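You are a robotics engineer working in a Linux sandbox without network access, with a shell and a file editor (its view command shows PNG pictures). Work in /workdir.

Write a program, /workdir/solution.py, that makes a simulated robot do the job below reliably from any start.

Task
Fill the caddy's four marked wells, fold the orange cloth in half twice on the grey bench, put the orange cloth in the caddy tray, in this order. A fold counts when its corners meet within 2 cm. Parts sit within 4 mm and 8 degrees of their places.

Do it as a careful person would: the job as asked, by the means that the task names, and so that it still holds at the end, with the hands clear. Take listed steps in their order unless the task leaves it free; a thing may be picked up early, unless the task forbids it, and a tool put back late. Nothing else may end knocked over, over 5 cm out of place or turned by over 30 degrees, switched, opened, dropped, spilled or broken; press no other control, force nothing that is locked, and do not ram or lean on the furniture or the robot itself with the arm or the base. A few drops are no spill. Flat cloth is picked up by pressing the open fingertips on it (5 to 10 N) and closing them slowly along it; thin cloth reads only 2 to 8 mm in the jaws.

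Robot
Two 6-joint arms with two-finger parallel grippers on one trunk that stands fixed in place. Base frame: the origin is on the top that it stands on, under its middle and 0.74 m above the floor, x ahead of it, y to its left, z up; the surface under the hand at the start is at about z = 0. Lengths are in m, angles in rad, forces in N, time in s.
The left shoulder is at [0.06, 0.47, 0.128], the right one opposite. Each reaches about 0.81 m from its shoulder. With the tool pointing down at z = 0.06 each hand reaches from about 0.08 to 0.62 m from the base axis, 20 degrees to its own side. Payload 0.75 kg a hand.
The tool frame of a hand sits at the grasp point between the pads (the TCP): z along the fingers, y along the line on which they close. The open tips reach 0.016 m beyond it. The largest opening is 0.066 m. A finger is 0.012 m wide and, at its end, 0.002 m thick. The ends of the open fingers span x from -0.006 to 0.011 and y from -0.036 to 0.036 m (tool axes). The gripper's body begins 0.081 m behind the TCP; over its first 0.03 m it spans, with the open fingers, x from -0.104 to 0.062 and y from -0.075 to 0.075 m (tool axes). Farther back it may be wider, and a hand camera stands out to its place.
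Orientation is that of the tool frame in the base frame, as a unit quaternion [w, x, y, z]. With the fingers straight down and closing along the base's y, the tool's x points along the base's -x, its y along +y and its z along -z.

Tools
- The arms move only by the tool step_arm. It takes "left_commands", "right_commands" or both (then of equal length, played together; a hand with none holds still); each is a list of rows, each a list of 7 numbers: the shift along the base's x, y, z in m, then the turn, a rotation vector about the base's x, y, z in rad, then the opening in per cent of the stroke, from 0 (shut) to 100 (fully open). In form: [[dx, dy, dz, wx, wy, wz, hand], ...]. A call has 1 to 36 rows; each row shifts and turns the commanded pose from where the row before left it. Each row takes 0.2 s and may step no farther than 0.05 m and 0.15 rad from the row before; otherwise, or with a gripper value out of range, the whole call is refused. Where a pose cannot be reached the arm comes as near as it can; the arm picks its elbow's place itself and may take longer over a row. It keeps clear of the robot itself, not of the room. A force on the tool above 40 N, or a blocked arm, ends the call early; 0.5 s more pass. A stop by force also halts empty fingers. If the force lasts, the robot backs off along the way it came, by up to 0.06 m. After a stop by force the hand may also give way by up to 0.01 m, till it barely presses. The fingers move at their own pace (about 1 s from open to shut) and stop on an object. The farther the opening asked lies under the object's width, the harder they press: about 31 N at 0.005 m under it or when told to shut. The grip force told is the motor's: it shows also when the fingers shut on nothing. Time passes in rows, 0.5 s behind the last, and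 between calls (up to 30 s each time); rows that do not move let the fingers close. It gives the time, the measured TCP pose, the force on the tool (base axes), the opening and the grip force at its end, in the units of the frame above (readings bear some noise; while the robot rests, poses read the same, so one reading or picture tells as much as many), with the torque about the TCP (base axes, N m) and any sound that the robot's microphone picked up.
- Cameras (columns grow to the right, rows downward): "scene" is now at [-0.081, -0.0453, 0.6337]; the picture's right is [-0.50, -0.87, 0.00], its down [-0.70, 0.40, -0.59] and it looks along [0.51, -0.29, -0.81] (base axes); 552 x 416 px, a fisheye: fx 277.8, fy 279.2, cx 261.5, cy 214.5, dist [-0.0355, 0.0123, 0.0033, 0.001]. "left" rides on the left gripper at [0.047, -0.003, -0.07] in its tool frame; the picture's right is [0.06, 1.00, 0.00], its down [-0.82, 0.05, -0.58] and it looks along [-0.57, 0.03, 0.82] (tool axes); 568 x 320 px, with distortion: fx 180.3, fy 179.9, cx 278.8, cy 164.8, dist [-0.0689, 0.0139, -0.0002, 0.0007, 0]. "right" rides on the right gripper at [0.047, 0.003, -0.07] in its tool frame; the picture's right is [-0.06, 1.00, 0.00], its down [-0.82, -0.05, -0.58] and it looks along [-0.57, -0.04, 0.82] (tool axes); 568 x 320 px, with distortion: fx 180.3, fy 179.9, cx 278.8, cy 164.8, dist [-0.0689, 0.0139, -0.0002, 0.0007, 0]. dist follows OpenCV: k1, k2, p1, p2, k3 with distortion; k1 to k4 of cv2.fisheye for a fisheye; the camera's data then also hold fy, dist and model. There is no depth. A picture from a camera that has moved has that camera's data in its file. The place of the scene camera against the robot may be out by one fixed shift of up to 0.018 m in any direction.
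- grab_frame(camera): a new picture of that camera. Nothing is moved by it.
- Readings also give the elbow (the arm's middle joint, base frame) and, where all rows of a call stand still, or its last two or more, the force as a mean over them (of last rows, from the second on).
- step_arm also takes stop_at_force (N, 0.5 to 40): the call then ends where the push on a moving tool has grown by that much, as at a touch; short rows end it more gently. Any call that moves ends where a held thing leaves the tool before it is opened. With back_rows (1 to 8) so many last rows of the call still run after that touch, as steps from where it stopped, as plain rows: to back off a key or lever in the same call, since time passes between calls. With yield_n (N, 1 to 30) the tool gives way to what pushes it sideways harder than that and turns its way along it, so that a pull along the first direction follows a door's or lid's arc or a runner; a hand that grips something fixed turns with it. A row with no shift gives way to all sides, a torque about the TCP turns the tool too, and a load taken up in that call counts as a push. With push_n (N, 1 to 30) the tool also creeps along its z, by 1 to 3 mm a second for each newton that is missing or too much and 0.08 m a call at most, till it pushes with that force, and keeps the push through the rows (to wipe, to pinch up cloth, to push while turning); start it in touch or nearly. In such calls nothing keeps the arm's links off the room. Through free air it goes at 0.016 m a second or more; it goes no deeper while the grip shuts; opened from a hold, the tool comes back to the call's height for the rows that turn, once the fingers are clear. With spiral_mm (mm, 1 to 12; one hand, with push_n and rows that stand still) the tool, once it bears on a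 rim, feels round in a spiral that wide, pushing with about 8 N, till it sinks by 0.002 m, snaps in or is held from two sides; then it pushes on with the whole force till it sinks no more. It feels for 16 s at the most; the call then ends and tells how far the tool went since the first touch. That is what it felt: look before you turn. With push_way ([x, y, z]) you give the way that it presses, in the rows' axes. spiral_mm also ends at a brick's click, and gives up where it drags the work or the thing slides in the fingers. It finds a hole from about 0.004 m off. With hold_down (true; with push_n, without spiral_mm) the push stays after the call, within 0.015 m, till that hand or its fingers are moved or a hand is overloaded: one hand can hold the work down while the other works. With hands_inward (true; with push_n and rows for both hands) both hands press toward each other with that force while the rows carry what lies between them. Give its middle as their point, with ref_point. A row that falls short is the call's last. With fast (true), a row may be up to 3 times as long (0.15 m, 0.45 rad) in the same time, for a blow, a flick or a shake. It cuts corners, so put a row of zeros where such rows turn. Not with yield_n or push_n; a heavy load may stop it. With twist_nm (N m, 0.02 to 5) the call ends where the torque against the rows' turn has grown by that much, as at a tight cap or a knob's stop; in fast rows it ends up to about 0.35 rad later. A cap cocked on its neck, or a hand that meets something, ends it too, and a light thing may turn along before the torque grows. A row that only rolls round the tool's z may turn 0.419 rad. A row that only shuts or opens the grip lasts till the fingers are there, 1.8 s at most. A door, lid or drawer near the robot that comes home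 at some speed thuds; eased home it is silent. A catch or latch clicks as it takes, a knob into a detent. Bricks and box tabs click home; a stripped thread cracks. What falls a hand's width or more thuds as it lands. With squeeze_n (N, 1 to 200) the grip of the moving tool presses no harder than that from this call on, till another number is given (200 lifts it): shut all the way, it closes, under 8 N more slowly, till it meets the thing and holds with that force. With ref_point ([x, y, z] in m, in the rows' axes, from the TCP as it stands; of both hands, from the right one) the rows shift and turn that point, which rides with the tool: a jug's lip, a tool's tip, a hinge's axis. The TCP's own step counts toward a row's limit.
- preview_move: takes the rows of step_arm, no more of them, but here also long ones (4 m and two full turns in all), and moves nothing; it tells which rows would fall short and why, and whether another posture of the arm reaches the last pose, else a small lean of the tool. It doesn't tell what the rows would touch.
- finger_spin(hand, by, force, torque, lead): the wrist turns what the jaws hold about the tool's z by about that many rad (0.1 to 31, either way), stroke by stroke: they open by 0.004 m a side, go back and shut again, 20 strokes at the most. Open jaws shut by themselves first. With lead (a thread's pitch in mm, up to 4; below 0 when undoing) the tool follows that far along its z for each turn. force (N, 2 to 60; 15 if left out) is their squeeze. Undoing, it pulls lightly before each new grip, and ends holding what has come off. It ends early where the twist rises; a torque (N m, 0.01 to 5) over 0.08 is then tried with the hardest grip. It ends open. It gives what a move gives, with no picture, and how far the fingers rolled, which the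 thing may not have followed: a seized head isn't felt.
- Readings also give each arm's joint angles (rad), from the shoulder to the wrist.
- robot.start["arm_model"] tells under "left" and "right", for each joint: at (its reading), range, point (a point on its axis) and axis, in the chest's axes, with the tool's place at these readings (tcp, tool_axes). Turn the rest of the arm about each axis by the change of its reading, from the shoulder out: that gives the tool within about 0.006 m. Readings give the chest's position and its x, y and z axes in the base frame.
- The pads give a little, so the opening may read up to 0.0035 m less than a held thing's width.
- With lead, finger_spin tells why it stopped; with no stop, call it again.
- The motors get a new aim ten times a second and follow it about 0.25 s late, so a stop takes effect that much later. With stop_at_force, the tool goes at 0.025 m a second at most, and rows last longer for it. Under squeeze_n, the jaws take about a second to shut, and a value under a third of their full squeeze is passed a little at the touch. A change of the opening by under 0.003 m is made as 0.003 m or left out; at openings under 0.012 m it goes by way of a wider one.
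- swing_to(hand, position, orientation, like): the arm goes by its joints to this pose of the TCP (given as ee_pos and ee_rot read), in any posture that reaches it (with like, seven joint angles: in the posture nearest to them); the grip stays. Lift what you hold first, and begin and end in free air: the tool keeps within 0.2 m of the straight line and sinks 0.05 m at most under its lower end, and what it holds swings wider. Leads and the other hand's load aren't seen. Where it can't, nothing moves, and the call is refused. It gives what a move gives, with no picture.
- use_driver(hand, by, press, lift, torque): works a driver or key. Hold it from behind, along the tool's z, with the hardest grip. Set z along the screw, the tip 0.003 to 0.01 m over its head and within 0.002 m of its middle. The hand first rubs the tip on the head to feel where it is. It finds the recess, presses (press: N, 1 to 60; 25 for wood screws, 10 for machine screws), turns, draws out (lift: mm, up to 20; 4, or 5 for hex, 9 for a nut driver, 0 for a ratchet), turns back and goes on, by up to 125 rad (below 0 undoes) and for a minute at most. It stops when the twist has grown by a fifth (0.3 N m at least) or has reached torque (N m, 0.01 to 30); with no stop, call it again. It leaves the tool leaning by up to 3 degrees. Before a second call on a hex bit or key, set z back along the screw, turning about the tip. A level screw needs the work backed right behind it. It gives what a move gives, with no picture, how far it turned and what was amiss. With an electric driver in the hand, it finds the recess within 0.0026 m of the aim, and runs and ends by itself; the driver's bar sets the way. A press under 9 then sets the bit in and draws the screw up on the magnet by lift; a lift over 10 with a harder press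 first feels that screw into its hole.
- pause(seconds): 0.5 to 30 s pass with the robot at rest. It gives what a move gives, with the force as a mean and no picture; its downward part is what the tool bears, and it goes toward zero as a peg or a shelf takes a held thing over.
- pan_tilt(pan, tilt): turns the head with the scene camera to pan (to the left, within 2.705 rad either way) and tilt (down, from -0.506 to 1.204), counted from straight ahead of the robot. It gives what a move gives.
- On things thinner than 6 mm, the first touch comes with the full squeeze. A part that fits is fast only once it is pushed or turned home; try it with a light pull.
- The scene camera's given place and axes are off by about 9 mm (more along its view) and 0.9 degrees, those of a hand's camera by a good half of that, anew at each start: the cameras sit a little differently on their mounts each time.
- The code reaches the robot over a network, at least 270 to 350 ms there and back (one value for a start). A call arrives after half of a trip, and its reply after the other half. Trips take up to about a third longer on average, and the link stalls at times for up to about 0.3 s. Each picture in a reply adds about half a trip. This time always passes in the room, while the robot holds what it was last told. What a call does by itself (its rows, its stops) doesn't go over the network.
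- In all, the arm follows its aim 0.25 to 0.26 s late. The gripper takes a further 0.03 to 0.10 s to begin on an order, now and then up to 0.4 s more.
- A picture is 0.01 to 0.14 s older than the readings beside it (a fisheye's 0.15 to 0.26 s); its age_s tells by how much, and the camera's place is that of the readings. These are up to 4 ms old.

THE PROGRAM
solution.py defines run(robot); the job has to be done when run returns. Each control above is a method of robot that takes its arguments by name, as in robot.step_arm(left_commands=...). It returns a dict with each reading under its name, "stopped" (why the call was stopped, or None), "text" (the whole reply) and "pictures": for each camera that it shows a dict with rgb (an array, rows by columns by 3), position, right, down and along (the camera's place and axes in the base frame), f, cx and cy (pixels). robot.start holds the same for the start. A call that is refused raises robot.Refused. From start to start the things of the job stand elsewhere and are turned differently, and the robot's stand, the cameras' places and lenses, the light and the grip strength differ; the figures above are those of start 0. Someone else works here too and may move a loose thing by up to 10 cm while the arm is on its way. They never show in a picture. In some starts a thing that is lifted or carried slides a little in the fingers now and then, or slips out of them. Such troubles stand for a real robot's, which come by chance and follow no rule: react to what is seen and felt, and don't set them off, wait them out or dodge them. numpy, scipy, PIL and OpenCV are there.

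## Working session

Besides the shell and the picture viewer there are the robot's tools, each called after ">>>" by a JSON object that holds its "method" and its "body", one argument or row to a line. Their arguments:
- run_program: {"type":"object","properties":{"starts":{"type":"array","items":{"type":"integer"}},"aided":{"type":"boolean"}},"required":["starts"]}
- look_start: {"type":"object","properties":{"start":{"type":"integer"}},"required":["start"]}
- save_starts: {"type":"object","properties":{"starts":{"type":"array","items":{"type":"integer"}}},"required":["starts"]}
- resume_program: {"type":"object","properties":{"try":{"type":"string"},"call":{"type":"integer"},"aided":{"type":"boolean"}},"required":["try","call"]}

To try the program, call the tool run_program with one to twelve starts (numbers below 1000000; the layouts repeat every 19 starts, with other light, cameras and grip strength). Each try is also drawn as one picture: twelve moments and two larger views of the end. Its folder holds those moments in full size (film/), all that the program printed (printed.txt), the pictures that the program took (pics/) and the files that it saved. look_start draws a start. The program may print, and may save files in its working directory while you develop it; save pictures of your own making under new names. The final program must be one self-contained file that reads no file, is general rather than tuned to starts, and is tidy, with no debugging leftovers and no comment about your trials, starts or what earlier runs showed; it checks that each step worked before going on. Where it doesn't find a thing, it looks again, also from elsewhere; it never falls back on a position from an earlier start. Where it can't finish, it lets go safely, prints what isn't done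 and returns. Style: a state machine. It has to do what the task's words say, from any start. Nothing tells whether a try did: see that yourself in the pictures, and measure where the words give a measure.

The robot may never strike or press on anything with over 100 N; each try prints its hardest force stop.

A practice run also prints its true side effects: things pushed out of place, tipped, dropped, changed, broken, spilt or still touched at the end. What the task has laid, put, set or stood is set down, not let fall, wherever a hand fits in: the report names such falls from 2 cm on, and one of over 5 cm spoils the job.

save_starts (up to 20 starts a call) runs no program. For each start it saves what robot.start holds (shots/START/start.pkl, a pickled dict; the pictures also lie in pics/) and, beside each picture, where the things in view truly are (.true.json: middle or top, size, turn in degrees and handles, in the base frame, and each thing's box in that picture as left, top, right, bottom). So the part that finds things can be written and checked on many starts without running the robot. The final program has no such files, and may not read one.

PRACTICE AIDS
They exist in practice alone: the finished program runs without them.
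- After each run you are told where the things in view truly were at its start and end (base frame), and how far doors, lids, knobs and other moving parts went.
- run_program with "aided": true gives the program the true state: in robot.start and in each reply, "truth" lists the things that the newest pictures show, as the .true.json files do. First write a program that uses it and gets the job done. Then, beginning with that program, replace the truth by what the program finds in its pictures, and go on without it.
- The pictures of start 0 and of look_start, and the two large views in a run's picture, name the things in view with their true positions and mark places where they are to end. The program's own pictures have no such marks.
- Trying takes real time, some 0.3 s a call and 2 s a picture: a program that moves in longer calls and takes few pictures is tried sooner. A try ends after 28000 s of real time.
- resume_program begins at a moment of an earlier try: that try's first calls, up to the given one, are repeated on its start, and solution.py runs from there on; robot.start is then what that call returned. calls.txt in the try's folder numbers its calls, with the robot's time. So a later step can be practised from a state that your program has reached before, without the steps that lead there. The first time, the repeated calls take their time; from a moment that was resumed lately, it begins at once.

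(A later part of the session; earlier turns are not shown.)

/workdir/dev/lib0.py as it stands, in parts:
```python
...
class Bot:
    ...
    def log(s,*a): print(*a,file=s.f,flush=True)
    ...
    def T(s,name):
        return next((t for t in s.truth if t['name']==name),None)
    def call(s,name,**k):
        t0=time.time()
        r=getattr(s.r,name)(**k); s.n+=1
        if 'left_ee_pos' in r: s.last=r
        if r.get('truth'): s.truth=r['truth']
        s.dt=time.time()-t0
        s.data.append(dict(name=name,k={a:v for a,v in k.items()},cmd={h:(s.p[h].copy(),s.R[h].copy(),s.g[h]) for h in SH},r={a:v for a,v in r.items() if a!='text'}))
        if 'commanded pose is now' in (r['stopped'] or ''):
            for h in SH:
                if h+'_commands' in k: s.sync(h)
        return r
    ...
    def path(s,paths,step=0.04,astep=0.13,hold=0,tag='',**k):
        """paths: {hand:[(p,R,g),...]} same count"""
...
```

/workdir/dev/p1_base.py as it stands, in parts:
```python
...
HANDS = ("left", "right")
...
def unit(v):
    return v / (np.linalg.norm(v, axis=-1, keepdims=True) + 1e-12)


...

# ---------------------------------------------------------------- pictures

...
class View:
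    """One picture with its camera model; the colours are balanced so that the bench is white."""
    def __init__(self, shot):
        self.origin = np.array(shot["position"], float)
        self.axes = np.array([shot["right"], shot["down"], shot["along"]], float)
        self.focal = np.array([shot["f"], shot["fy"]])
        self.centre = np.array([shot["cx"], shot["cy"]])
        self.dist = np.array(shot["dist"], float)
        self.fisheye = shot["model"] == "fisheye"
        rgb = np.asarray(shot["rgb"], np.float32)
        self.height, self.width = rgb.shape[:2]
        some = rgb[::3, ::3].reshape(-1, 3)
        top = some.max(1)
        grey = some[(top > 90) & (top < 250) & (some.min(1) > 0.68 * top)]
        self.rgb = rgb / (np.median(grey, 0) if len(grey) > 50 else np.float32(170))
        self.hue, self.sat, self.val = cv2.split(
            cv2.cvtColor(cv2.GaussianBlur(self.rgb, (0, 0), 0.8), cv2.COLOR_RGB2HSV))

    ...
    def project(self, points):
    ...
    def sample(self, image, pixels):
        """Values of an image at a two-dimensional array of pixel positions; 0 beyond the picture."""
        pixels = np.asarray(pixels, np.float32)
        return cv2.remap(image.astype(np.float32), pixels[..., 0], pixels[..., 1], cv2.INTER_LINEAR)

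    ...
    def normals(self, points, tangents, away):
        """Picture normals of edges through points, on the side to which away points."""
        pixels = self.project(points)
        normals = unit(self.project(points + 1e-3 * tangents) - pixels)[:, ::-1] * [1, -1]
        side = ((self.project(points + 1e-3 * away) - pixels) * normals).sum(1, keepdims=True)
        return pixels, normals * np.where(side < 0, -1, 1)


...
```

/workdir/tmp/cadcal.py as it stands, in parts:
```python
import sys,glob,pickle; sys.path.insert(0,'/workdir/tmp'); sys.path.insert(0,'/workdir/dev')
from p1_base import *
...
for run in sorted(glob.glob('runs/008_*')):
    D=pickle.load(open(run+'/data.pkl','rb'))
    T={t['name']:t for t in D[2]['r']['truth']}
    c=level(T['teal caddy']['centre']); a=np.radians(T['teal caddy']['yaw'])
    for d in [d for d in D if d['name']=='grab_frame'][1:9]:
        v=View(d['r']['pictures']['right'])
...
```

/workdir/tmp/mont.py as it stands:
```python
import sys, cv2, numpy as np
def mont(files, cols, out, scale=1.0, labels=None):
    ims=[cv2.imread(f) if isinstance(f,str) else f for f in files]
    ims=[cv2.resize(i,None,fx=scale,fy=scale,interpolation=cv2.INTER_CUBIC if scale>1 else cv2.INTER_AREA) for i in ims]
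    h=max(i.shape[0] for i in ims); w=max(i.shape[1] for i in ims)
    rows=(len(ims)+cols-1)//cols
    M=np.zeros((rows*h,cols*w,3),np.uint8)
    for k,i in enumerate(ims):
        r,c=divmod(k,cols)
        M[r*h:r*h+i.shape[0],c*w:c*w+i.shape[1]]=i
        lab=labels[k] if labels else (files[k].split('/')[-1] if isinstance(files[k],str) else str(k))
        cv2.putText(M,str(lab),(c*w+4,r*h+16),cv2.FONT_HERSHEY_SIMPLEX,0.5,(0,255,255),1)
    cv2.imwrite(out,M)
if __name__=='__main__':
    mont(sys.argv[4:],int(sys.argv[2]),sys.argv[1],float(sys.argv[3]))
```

View /workdir/tmp/a.png

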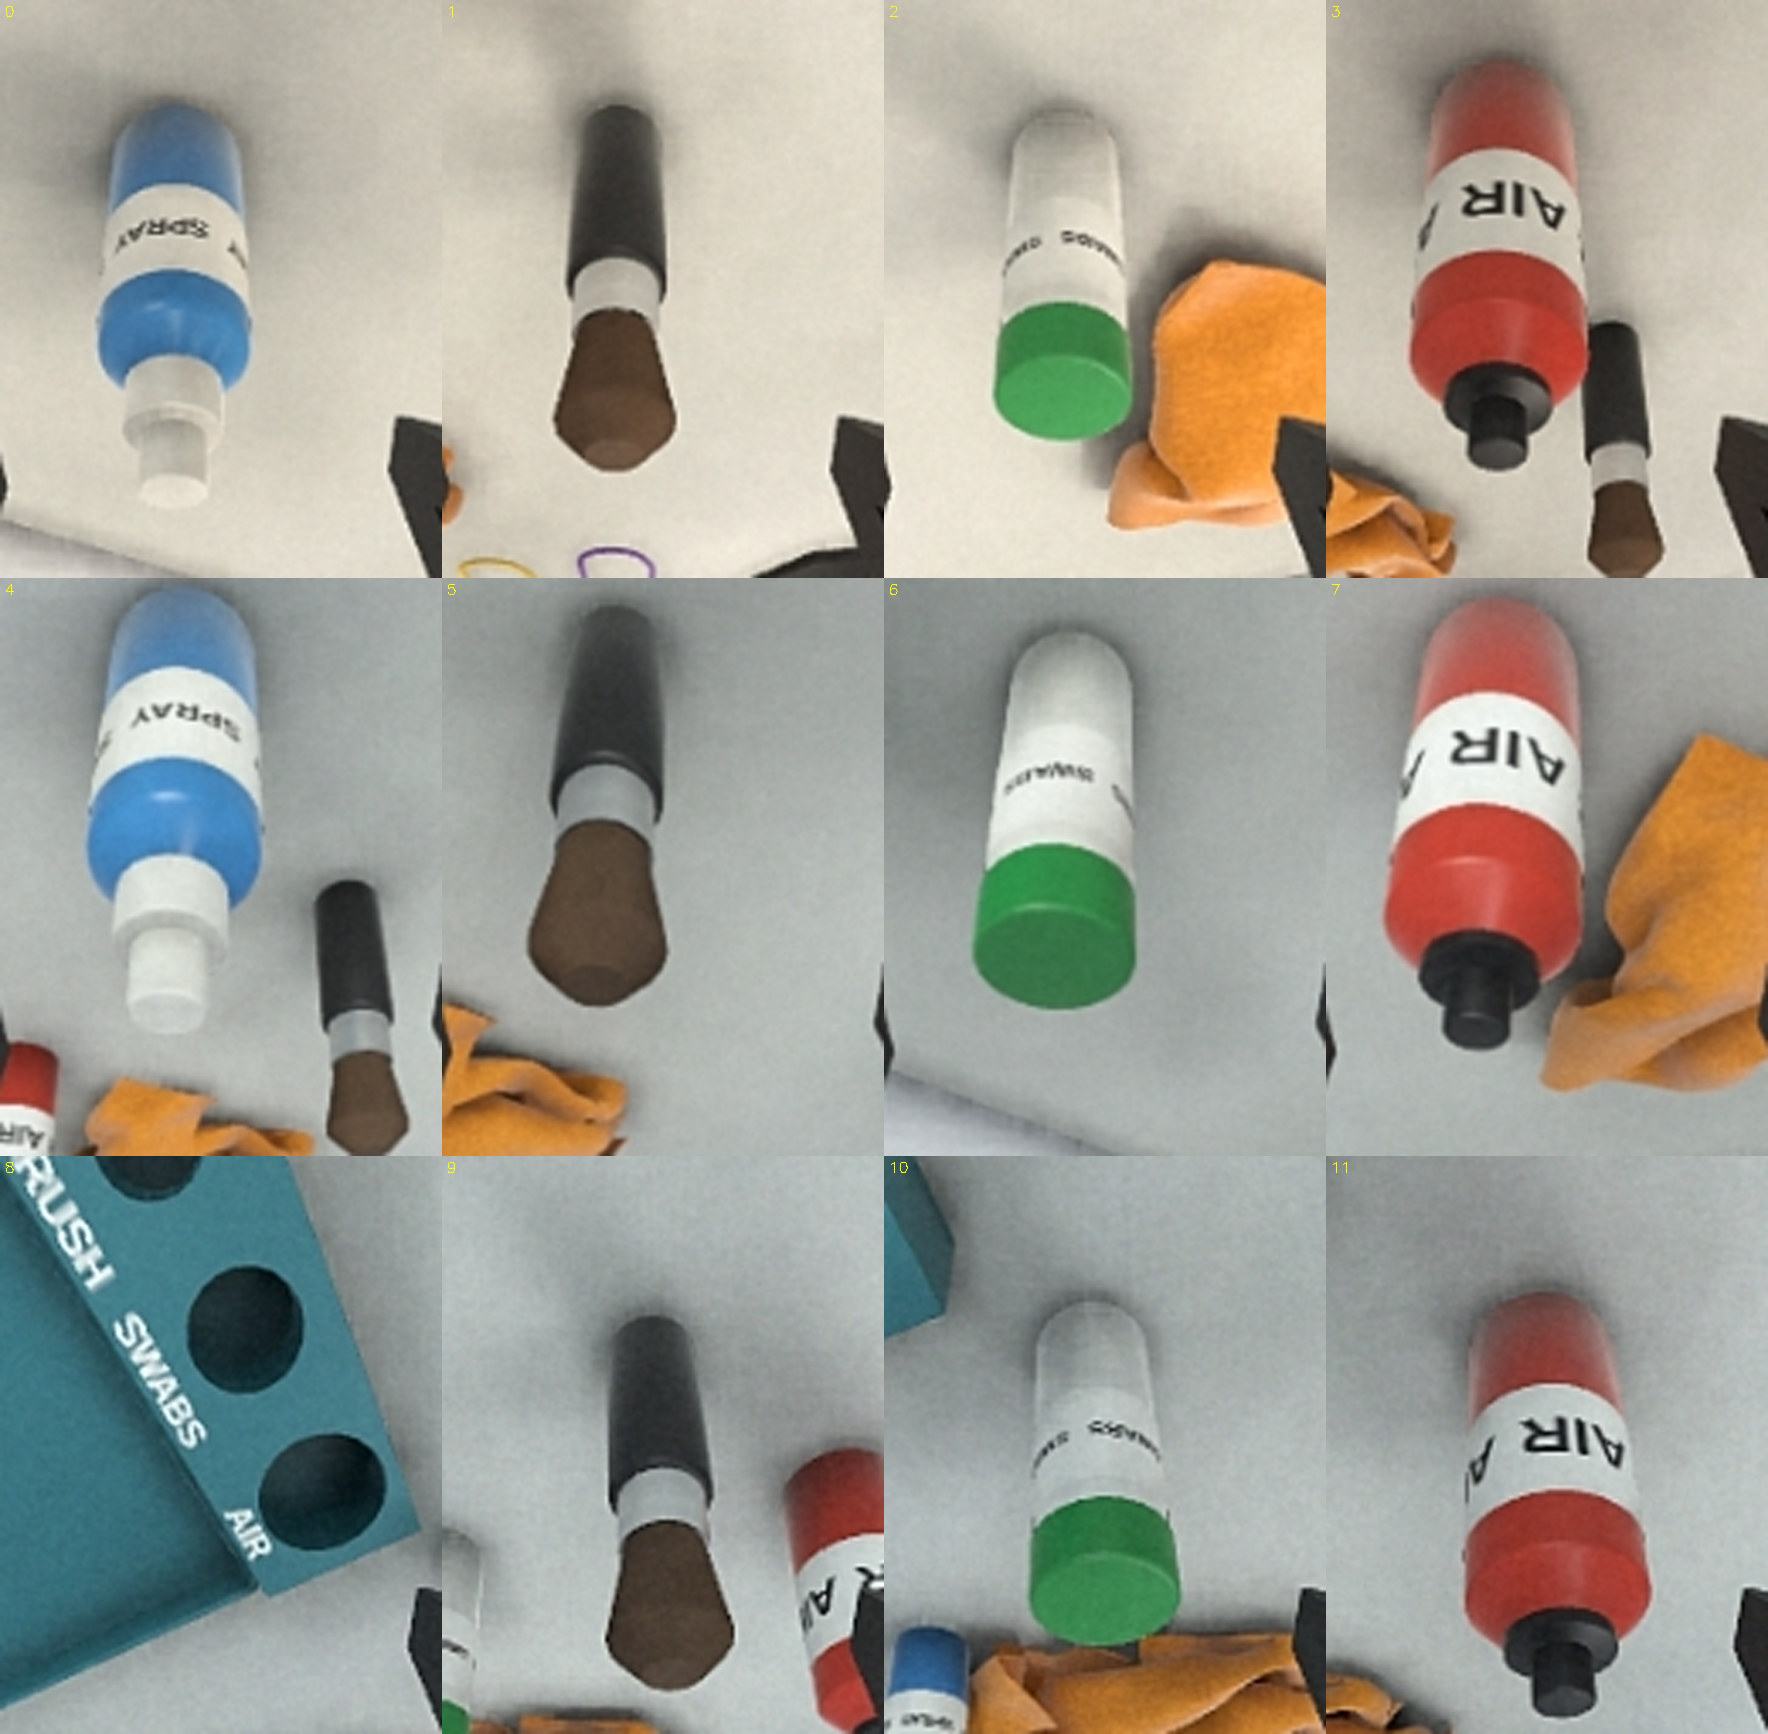

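```bash
cd /workdir; python - <<'E'
import sys,glob,pickle; sys.path.insert(0,'/workdir/tmp'); sys.path.insert(0,'/workdir/dev')
from p1_base import *
from mont import mont
np.set_printoptions(precision=4,suppress=True,linewidth=200)
run='runs/008_start20'
D=pickle.load(open(run+'/data.pkl','rb'))
ims=[]
last=None
for d in D:
    if 'left_ee_pos' in d['r']: last=d['r']
    if d['name']=='grab_frame' and 'left' in d['r']['pictures']:
        s=d['r']['pictures']['left']; q=last['left_ee_rot']; R=Rotation.from_quat([*q[1:],q[0]]).as_matrix()
        print(last['left_finger_gap'],R.T@(np.array(s['position'])-last['left_ee_pos']),np.array([s['right'],s['down'],s['along']])@R,s['f'],s['cx'],s['cy'])
        im=(255*(s['rgb'][100:,:,::-1]/255.)**0.6).astype(np.uint8)
        im=cv2.resize(im,None,fx=2.5,fy=2.5,interpolation=cv2.INTER_CUBIC)
        for x in range(0,568,50): cv2.line(im,(int(x*2.5),0),(int(x*2.5),8),(0,0,255),1); cv2.putText(im,str(x),(int(x*2.5),22),0,0.4,(0,0,255))
        for y in range(100,320,20): cv2.line(im,(0,int((y-100)*2.5)),(8,int((y-100)*2.5)),(0,0,255),1); cv2.putText(im,str(y),(10,int((y-100)*2.5)+4),0,0.4,(0,0,255))
        ims.append(im)
mont(ims,1,'tmp/a.png',1)
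E
```

```text
0.066 [ 0.0476 -0.0022 -0.0714] [[ 0.0593  0.9982  0.0007]
 [-0.8166  0.049  -0.5752]
 [-0.5743  0.0335  0.8181]] 180.3 278.8 164.8
0.033 [ 0.0475 -0.0021 -0.0714] [[ 0.058   0.9983  0.002 ]
 [-0.8167  0.0487 -0.5749]
 [-0.5741  0.0317  0.8183]] 180.3 278.8 164.8
0.0 [ 0.0474 -0.0021 -0.0715] [[ 0.0582  0.9983  0.001 ]
 [-0.817   0.0482 -0.5748]
 [-0.5738  0.0326  0.8184]] 180.3 278.8 164.8
```

View /workdir/tmp/a.png

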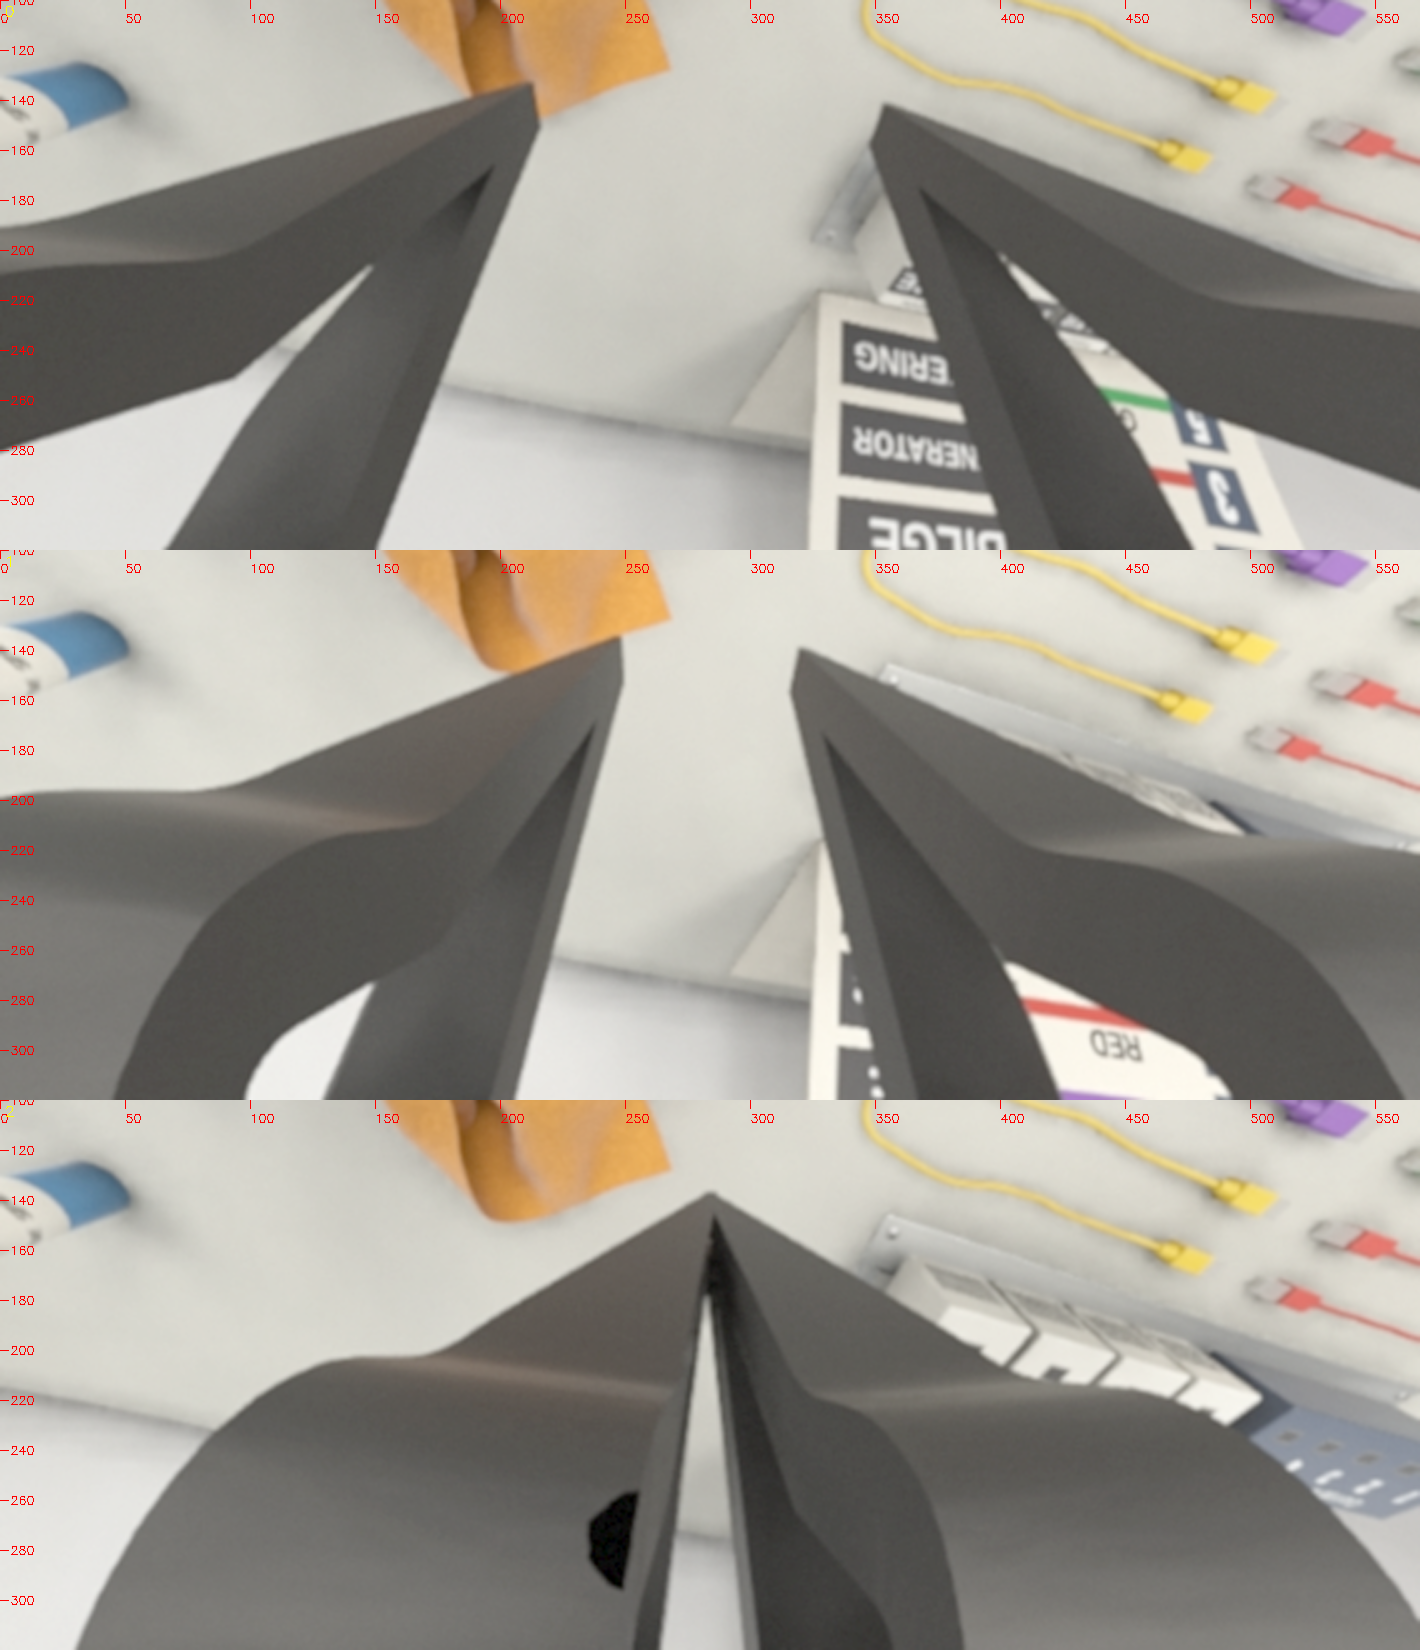

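```bash
cd /workdir; cat > tmp/fing.py <<'E'
import sys,glob,pickle; sys.path.insert(0,'/workdir/tmp'); sys.path.insert(0,'/workdir/dev')
from p1_base import *
np.set_printoptions(precision=4,suppress=True,linewidth=200)
def toolview(s,last,h):
    q=last[h+'_ee_rot']; R=Rotation.from_quat([*q[1:],q[0]]).as_matrix()
    v=View(s); v.origin=R.T@(v.origin-last[h+'_ee_pos']); v.axes=v.axes@R; return v
D=pickle.load(open('runs/008_start20/data.pkl','rb')); V=[]
for d in D:
    if 'left_ee_pos' in d['r']: last=d['r']
    if d['name']=='grab_frame' and 'left' in d['r']['pictures']: V.append(toolview(d['r']['pictures']['left'],last,'left'))
F={'A':(1,[(354,141.5),(320,139),(286,137)]),'B':(1,[(348,157),(316.5,156),None]),'C':(1,[(485,219),(408,218),(325,217)]),'D':(1,[None,(490,213),(405,211)]),'E':(1,[None,(500,240),(365,235)]),
'A2':(-1,[(212.5,133),(248,134.5),(283,137)]),'B2':(-1,[(216,150),(249.5,152),None]),'C2':(-1,[(88,203),(175,210),(266,216)]),'D2':(-1,[None,(88,196),(173,201)]),'H2':(-1,[(95,251),(175,257),None]),'I2':(-1,[(197,166),(238,170),None])}
for k,(s,px) in F.items():
    f=lambda x: np.concatenate([v.project(x+[0,s*g/2,0])-p for v,g,p in zip(V,(0.066,0.033,0),px) if p])
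    r=least_squares(f,[0.01,0,0]); print(k,r.x*1000,abs(r.fun).max().round(1))
def tips(v):
    out=[]
    dark=v.val<0.42
    for s in (-1,1):
        p=v.project([0.006,s*0.033,0.016])
        x0,y0=int(p[0]),int(p[1]); 
        n,lab=cv2.connectedComponents(np.uint8(dark&(v.sat<0.45))); q=v.project([0.02,s*0.04,-0.03]).astype(int); l=lab[q[1],q[0]]
        ys,xs=np.nonzero(lab==l); m=(abs(xs-x0)<30)&(abs(ys-y0)<30); xs,ys=xs[m],ys[m]
        if len(xs)==0: return None
        i=np.argmax(-s*xs*0.6-ys); out.append((xs[i],ys[i]))
    return np.array(out,float)
for h in HANDS:
  X=[]
  for i in range(20):
    st=pickle.load(open(f'shots/{i}/start.pkl','rb')); v=toolview(st['pictures'][h],st,h); t=tips(v)
    if t is None: continue
    r=least_squares(lambda x: np.concatenate([v.project(x+[0,s*0.033,0])-p for s,p in zip((-1,1),t)]),[0.006,0,0.016])
    X.append(r.x*1000); print(h,i,v.origin*1000,(r.x*1000).round(1),abs(r.fun).max().round(1))
  print(np.median(X,0),np.std(X,0))
E
python tmp/fing.py
```

```text
A [9.6472 3.3046 5.4687] 0.4
B [0.1609 3.1755 5.7869] 0.4
C [ 21.7356   7.6611 -50.3389] 1.1
D [ 25.5419  20.3935 -51.9973] 0.3
E [ 31.0087   7.9979 -60.5989] 1.5
A2 [10.0131  1.9929  5.1756] 0.5
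B2 [1.0869 2.5368 4.6876] 0.2
C2 [ 21.6973  -2.879  -50.401 ] 1.8
D2 [ 22.5551 -20.0326 -49.1327] 0.2
H2 [ 12.024   -3.9652 -54.074 ] 0.1
I2 [  4.0939   0.5644 -13.826 ] 1.0
left 0 [ 46.6975  -2.8744 -71.4818] [ 8.7 -1.   7.3] 0.1
left 1 [ 47.3486  -3.0146 -71.6625] [ 9.8 -0.5  9.7] 0.8
left 2 [ 48.008   -2.6709 -71.7528] [  1.3 -11.8  46.7] 14.6
left 3 [ 47.6141  -2.2743 -72.265 ] [ -6.4  -0.3 110.4] 1.6
left 4 [ 47.702   -3.0179 -71.9662] [17.2 -0.7  5.8] 1.1
left 5 [ 47.5704  -2.1315 -71.7519] [ 8.9 12.5 31.9] 15.0
left 6 [ 47.11    -2.1232 -71.762 ] [ -6.3  -0.8 111.5] 1.1
left 7 [ 46.7992  -3.0599 -71.6683] [11.8 -4.4 10.9] 0.2
left 8 [ 47.9552  -2.9384 -70.8578] [13.8  0.6 17.8] 0.2
left 9 [ 47.4591  -2.7718 -72.0665] [10.   4.4 12.3] 0.7
left 10 [ 46.966   -2.4212 -71.9597] [ 9.1  4.4 14.9] 0.4
left 11 [ 47.8102  -3.32   -72.2694] [  0.2 -10.8  50.5] 14.5
left 12 [ 46.9552  -2.7083 -71.9649] [ 7.4 -1.6 15.2] 0.6
left 13 [ 47.1602  -2.1743 -71.7605] [ -6.5  -0.3 111.1] 1.6
left 14 [ 46.8649  -3.3171 -72.2712] [ 6.6 11.9 36.3] 16.6
left 15 [ 47.8145  -3.3449 -72.1312] [ -6.9   0.6 113.4] 1.6
left 16 [ 47.5967  -3.6742 -71.884 ] [ 8.3  0.  15.3] 0.4
left 17 [ 47.8178  -3.1701 -72.2603] [12.  -2.8 10.5] 0.4
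left 18 [ 47.663   -2.6386 -71.7709] [ 7.1 -3.8 17.7] 0.2
left 19 [ 48.1835  -2.989  -70.7677] [12.6 -3.2 19.1] 0.5
[ 8.4878 -0.5738 17.741 ] [ 7.2371  5.6927 38.4742]
right 0 [ 47.3411   2.5117 -70.2474] [ 3.3 11.8 42.7] 13.9
right 1 [ 47.143    3.5324 -70.5708] [  7.3 -12.1  38.5] 13.4
right 2 [ 46.7474   2.9288 -70.6668] [ -5.2  -1.  106.6] 1.4
right 3 [ 46.7304   3.0998 -71.0698] [10.3 -2.6 11.5] 1.7
right 4 [ 46.8942   3.3355 -70.6785] [10.8  5.1 10.5] 0.3
right 5 [ 46.7886   2.9546 -70.4537] [17.5  3.7  7.8] 9.8
right 6 [ 47.0499   2.2331 -70.456 ] [ 5.8  2.1 25.3] 3.2
right 7 [ 47.4123   2.6821 -70.5462] [ 0.8  9.5 51.1] 13.2
right 8 [ 47.2503   2.3746 -70.5501] [11.8  2.  18.7] 7.3
right 9 [ 47.1859   3.7712 -70.7714] [ -6.   -1.7 109. ] 1.0
right 10 [ 46.6858   2.4639 -70.4629] [ 6.8 14.  30.1] 16.0
right 11 [ 47.3801   3.2269 -70.5712] [ 7.8  4.  21.5] 0.1
right 12 [ 47.412    2.5419 -70.4512] [15.7  5.9 17.6] 1.4
right 13 [ 46.9965   2.5788 -70.5619] [ -6.   -1.  109.4] 1.5
right 14 [ 47.8009   2.6344 -71.0611] [11.1  2.2  7.2] 0.3
right 15 [ 47.8036   3.3263 -70.854 ] [14.   2.6 14.8] 7.8
right 16 [ 47.8322   3.4155 -70.8595] [13.8  6.3  5.7] 0.5
right 17 [ 47.6532   3.2383 -70.7638] [ 2.9 10.9 47.2] 12.2
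right 18 [ 47.1853   3.3742 -70.4674] [  7.9 -12.   36.3] 13.8
right 19 [ 47.6328   2.5175 -70.4547] [ 6.8 -3.1 19.2] 0.5
[ 7.5673  2.3786 23.3948] [ 6.7259  6.6986 32.8841]
```

```bash
cd /workdir; cat > tmp/fing2.py <<'E'
exec(open('tmp/fing.py').read().split("F={")[0])
from mont import mont
for k,(s,px) in {'G':(1,[(410,320),(356,320),None]),'G2':(-1,[(151,320),(206,320),None])}.items():
    f=lambda x: np.concatenate([v.project(x+[0,s*g/2,0])-p for v,g,p in zip(V,(0.066,0.033,0),px) if p])
    r=least_squares(f,[0.01,0,0]); print(k,r.x*1000,abs(r.fun).max().round(1))
OUT=np.array([[24.5,20.2,-41.5],[10.3,1.2,14.2],[10.3,0.6,14.2],[1,0.6,14.2],[-14,5.5,-46]])/1000
def edges(v,O,gap):
    P=[];N=[]
    for s in (-1,1):
        c=(O+[0,gap/2,0])*[1,s,1]
        for a,b,away,t in ((c[1],c[0],[1,s,0],np.linspace(0.03,0.7,16)),(c[2],c[3],[0,-s,0],np.linspace(0.15,0.85,8)),(c[3],c[4],[0,-s,0],np.linspace(0.03,0.6,12))):
            p=a+(b-a)*t[:,None]; P.append(p); N.append(v.normals(p,unit(b-a),np.array(away))[1])
    return np.vstack(P),np.vstack(N)
def cal(v,O,gap=0.066):
    P,N=edges(v,O,gap); best=np.zeros(3); lv=np.log(v.val+0.15)
    for step,w in ((0.0015,2.5),(0.0004,1)):
        g=best+step*(np.indices((17,17,17)).reshape(3,-1).T-8)
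        px=v.project(P+g[:,None]); sc=np.clip(v.sample(lv,px+w*N)-v.sample(lv,px-w*N),-0.5,0.9).mean(1); best=g[sc.argmax()]
    return best,sc.max(),v.project(P+best)
ims=[]
for h in HANDS:
  X=[]
  for i in range(20):
    st=pickle.load(open(f'shots/{i}/start.pkl','rb')); v=toolview(st['pictures'][h],st,h); x,sc,px=cal(v,OUT)
    X.append(x*1000); print(h,i,(x*1000).round(1),sc.round(2))
    im=np.ascontiguousarray(st['pictures'][h]['rgb'][...,::-1])
    for p in px: cv2.circle(im,(int(p[0]+.5),int(p[1]+.5)),0,(0,0,255),-1)
    ims.append(im[100:260,120:450])
  print(np.mean(X,0),np.std(X,0))
for v,g in zip(V[:2],(0.066,0.033)): print(cal(v,OUT,g)[:2])
mont(ims[::4],3,'tmp/a.png',1.7)
E
python tmp/fing2.py
```

```text
G [-15.6041   7.1584 -57.2955] 0.7
G2 [-20.9793  -3.3764 -57.0129] 1.7
left 0 [-3.  -0.7 -2.2] 0.45
left 1 [-1.8 -0.8 -0.5] 0.43
left 2 [-6.4 -2.3  5.3] 0.51
left 3 [-7.5  2.6  7.9] 0.44
left 4 [ 5.3 -0.7 -5. ] 0.31
left 5 [-4.9  7.1  4.5] 0.45
left 6 [-7.5  0.8  0.4] 0.48
left 7 [ 0.4 -4.5  0.3] 0.44
left 8 [1.9 0.7 7.4] 0.38
left 9 [-2.2  4.9  3.3] 0.4
left 10 [-3.   4.1  6. ] 0.43
left 11 [-8.6 -1.9 10.1] 0.49
left 12 [-4.5 -1.5  5.6] 0.44
left 13 [-8.6  1.5 11.2] 0.45
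left 14 [-3.   1.5 -2.7] 0.47
left 15 [-10.2   6.4  -2.5] 0.46
left 16 [-4.1 -0.4  6.7] 0.4
left 17 [ 0.  -2.6  0.4] 0.45
left 18 [-5.2 -4.1  8.5] 0.47
left 19 [ 0.  -3.  10.9] 0.43
[-3.645  0.355  3.78 ] [3.8389 3.2234 4.8241]
right 0 [-6.   2.6  4.5] 0.37
right 1 [-7.2 -7.1 13.3] 0.49
right 2 [-7.9  3.8  0.1] 0.44
right 3 [-1.5 -3.   0.4] 0.38
right 4 [-1.5  4.9  0.4] 0.33
right 5 [0.  6.4 0.8] 0.37
right 6 [-1.1 -1.1  7.4] 0.39
right 7 [-8.7  1.1 14. ] 0.41
right 8 [-4.5  0.8  9.4] 0.36
right 9 [-7.1 -0.4  6.7] 0.45
right 10 [  0.    1.9 -11.6] 0.39
right 11 [-4.5  3.8 12. ] 0.47
right 12 [2.6 6.4 6.8] 0.27
right 13 [-9.4 -0.4  9.8] 0.45
right 14 [-1.1  1.9 -3.1] 0.45
right 15 [-3.4  4.5  6. ] 0.4
right 16 [ 2.3  6.7 -5.7] 0.44
right 17 [-6.4  3.  11.3] 0.43
right 18 [-8.3 -7.9 13.6] 0.46
right 19 [-6.  -4.1 10.5] 0.42
[-3.985  1.19   5.33 ] [3.6331 4.1025 6.8403]
(array([-0.0011,  0.0022, -0.0076]), np.float32(0.3950602))
(array([-0.0015,  0.0022, -0.006 ]), np.float32(0.45239958))
```

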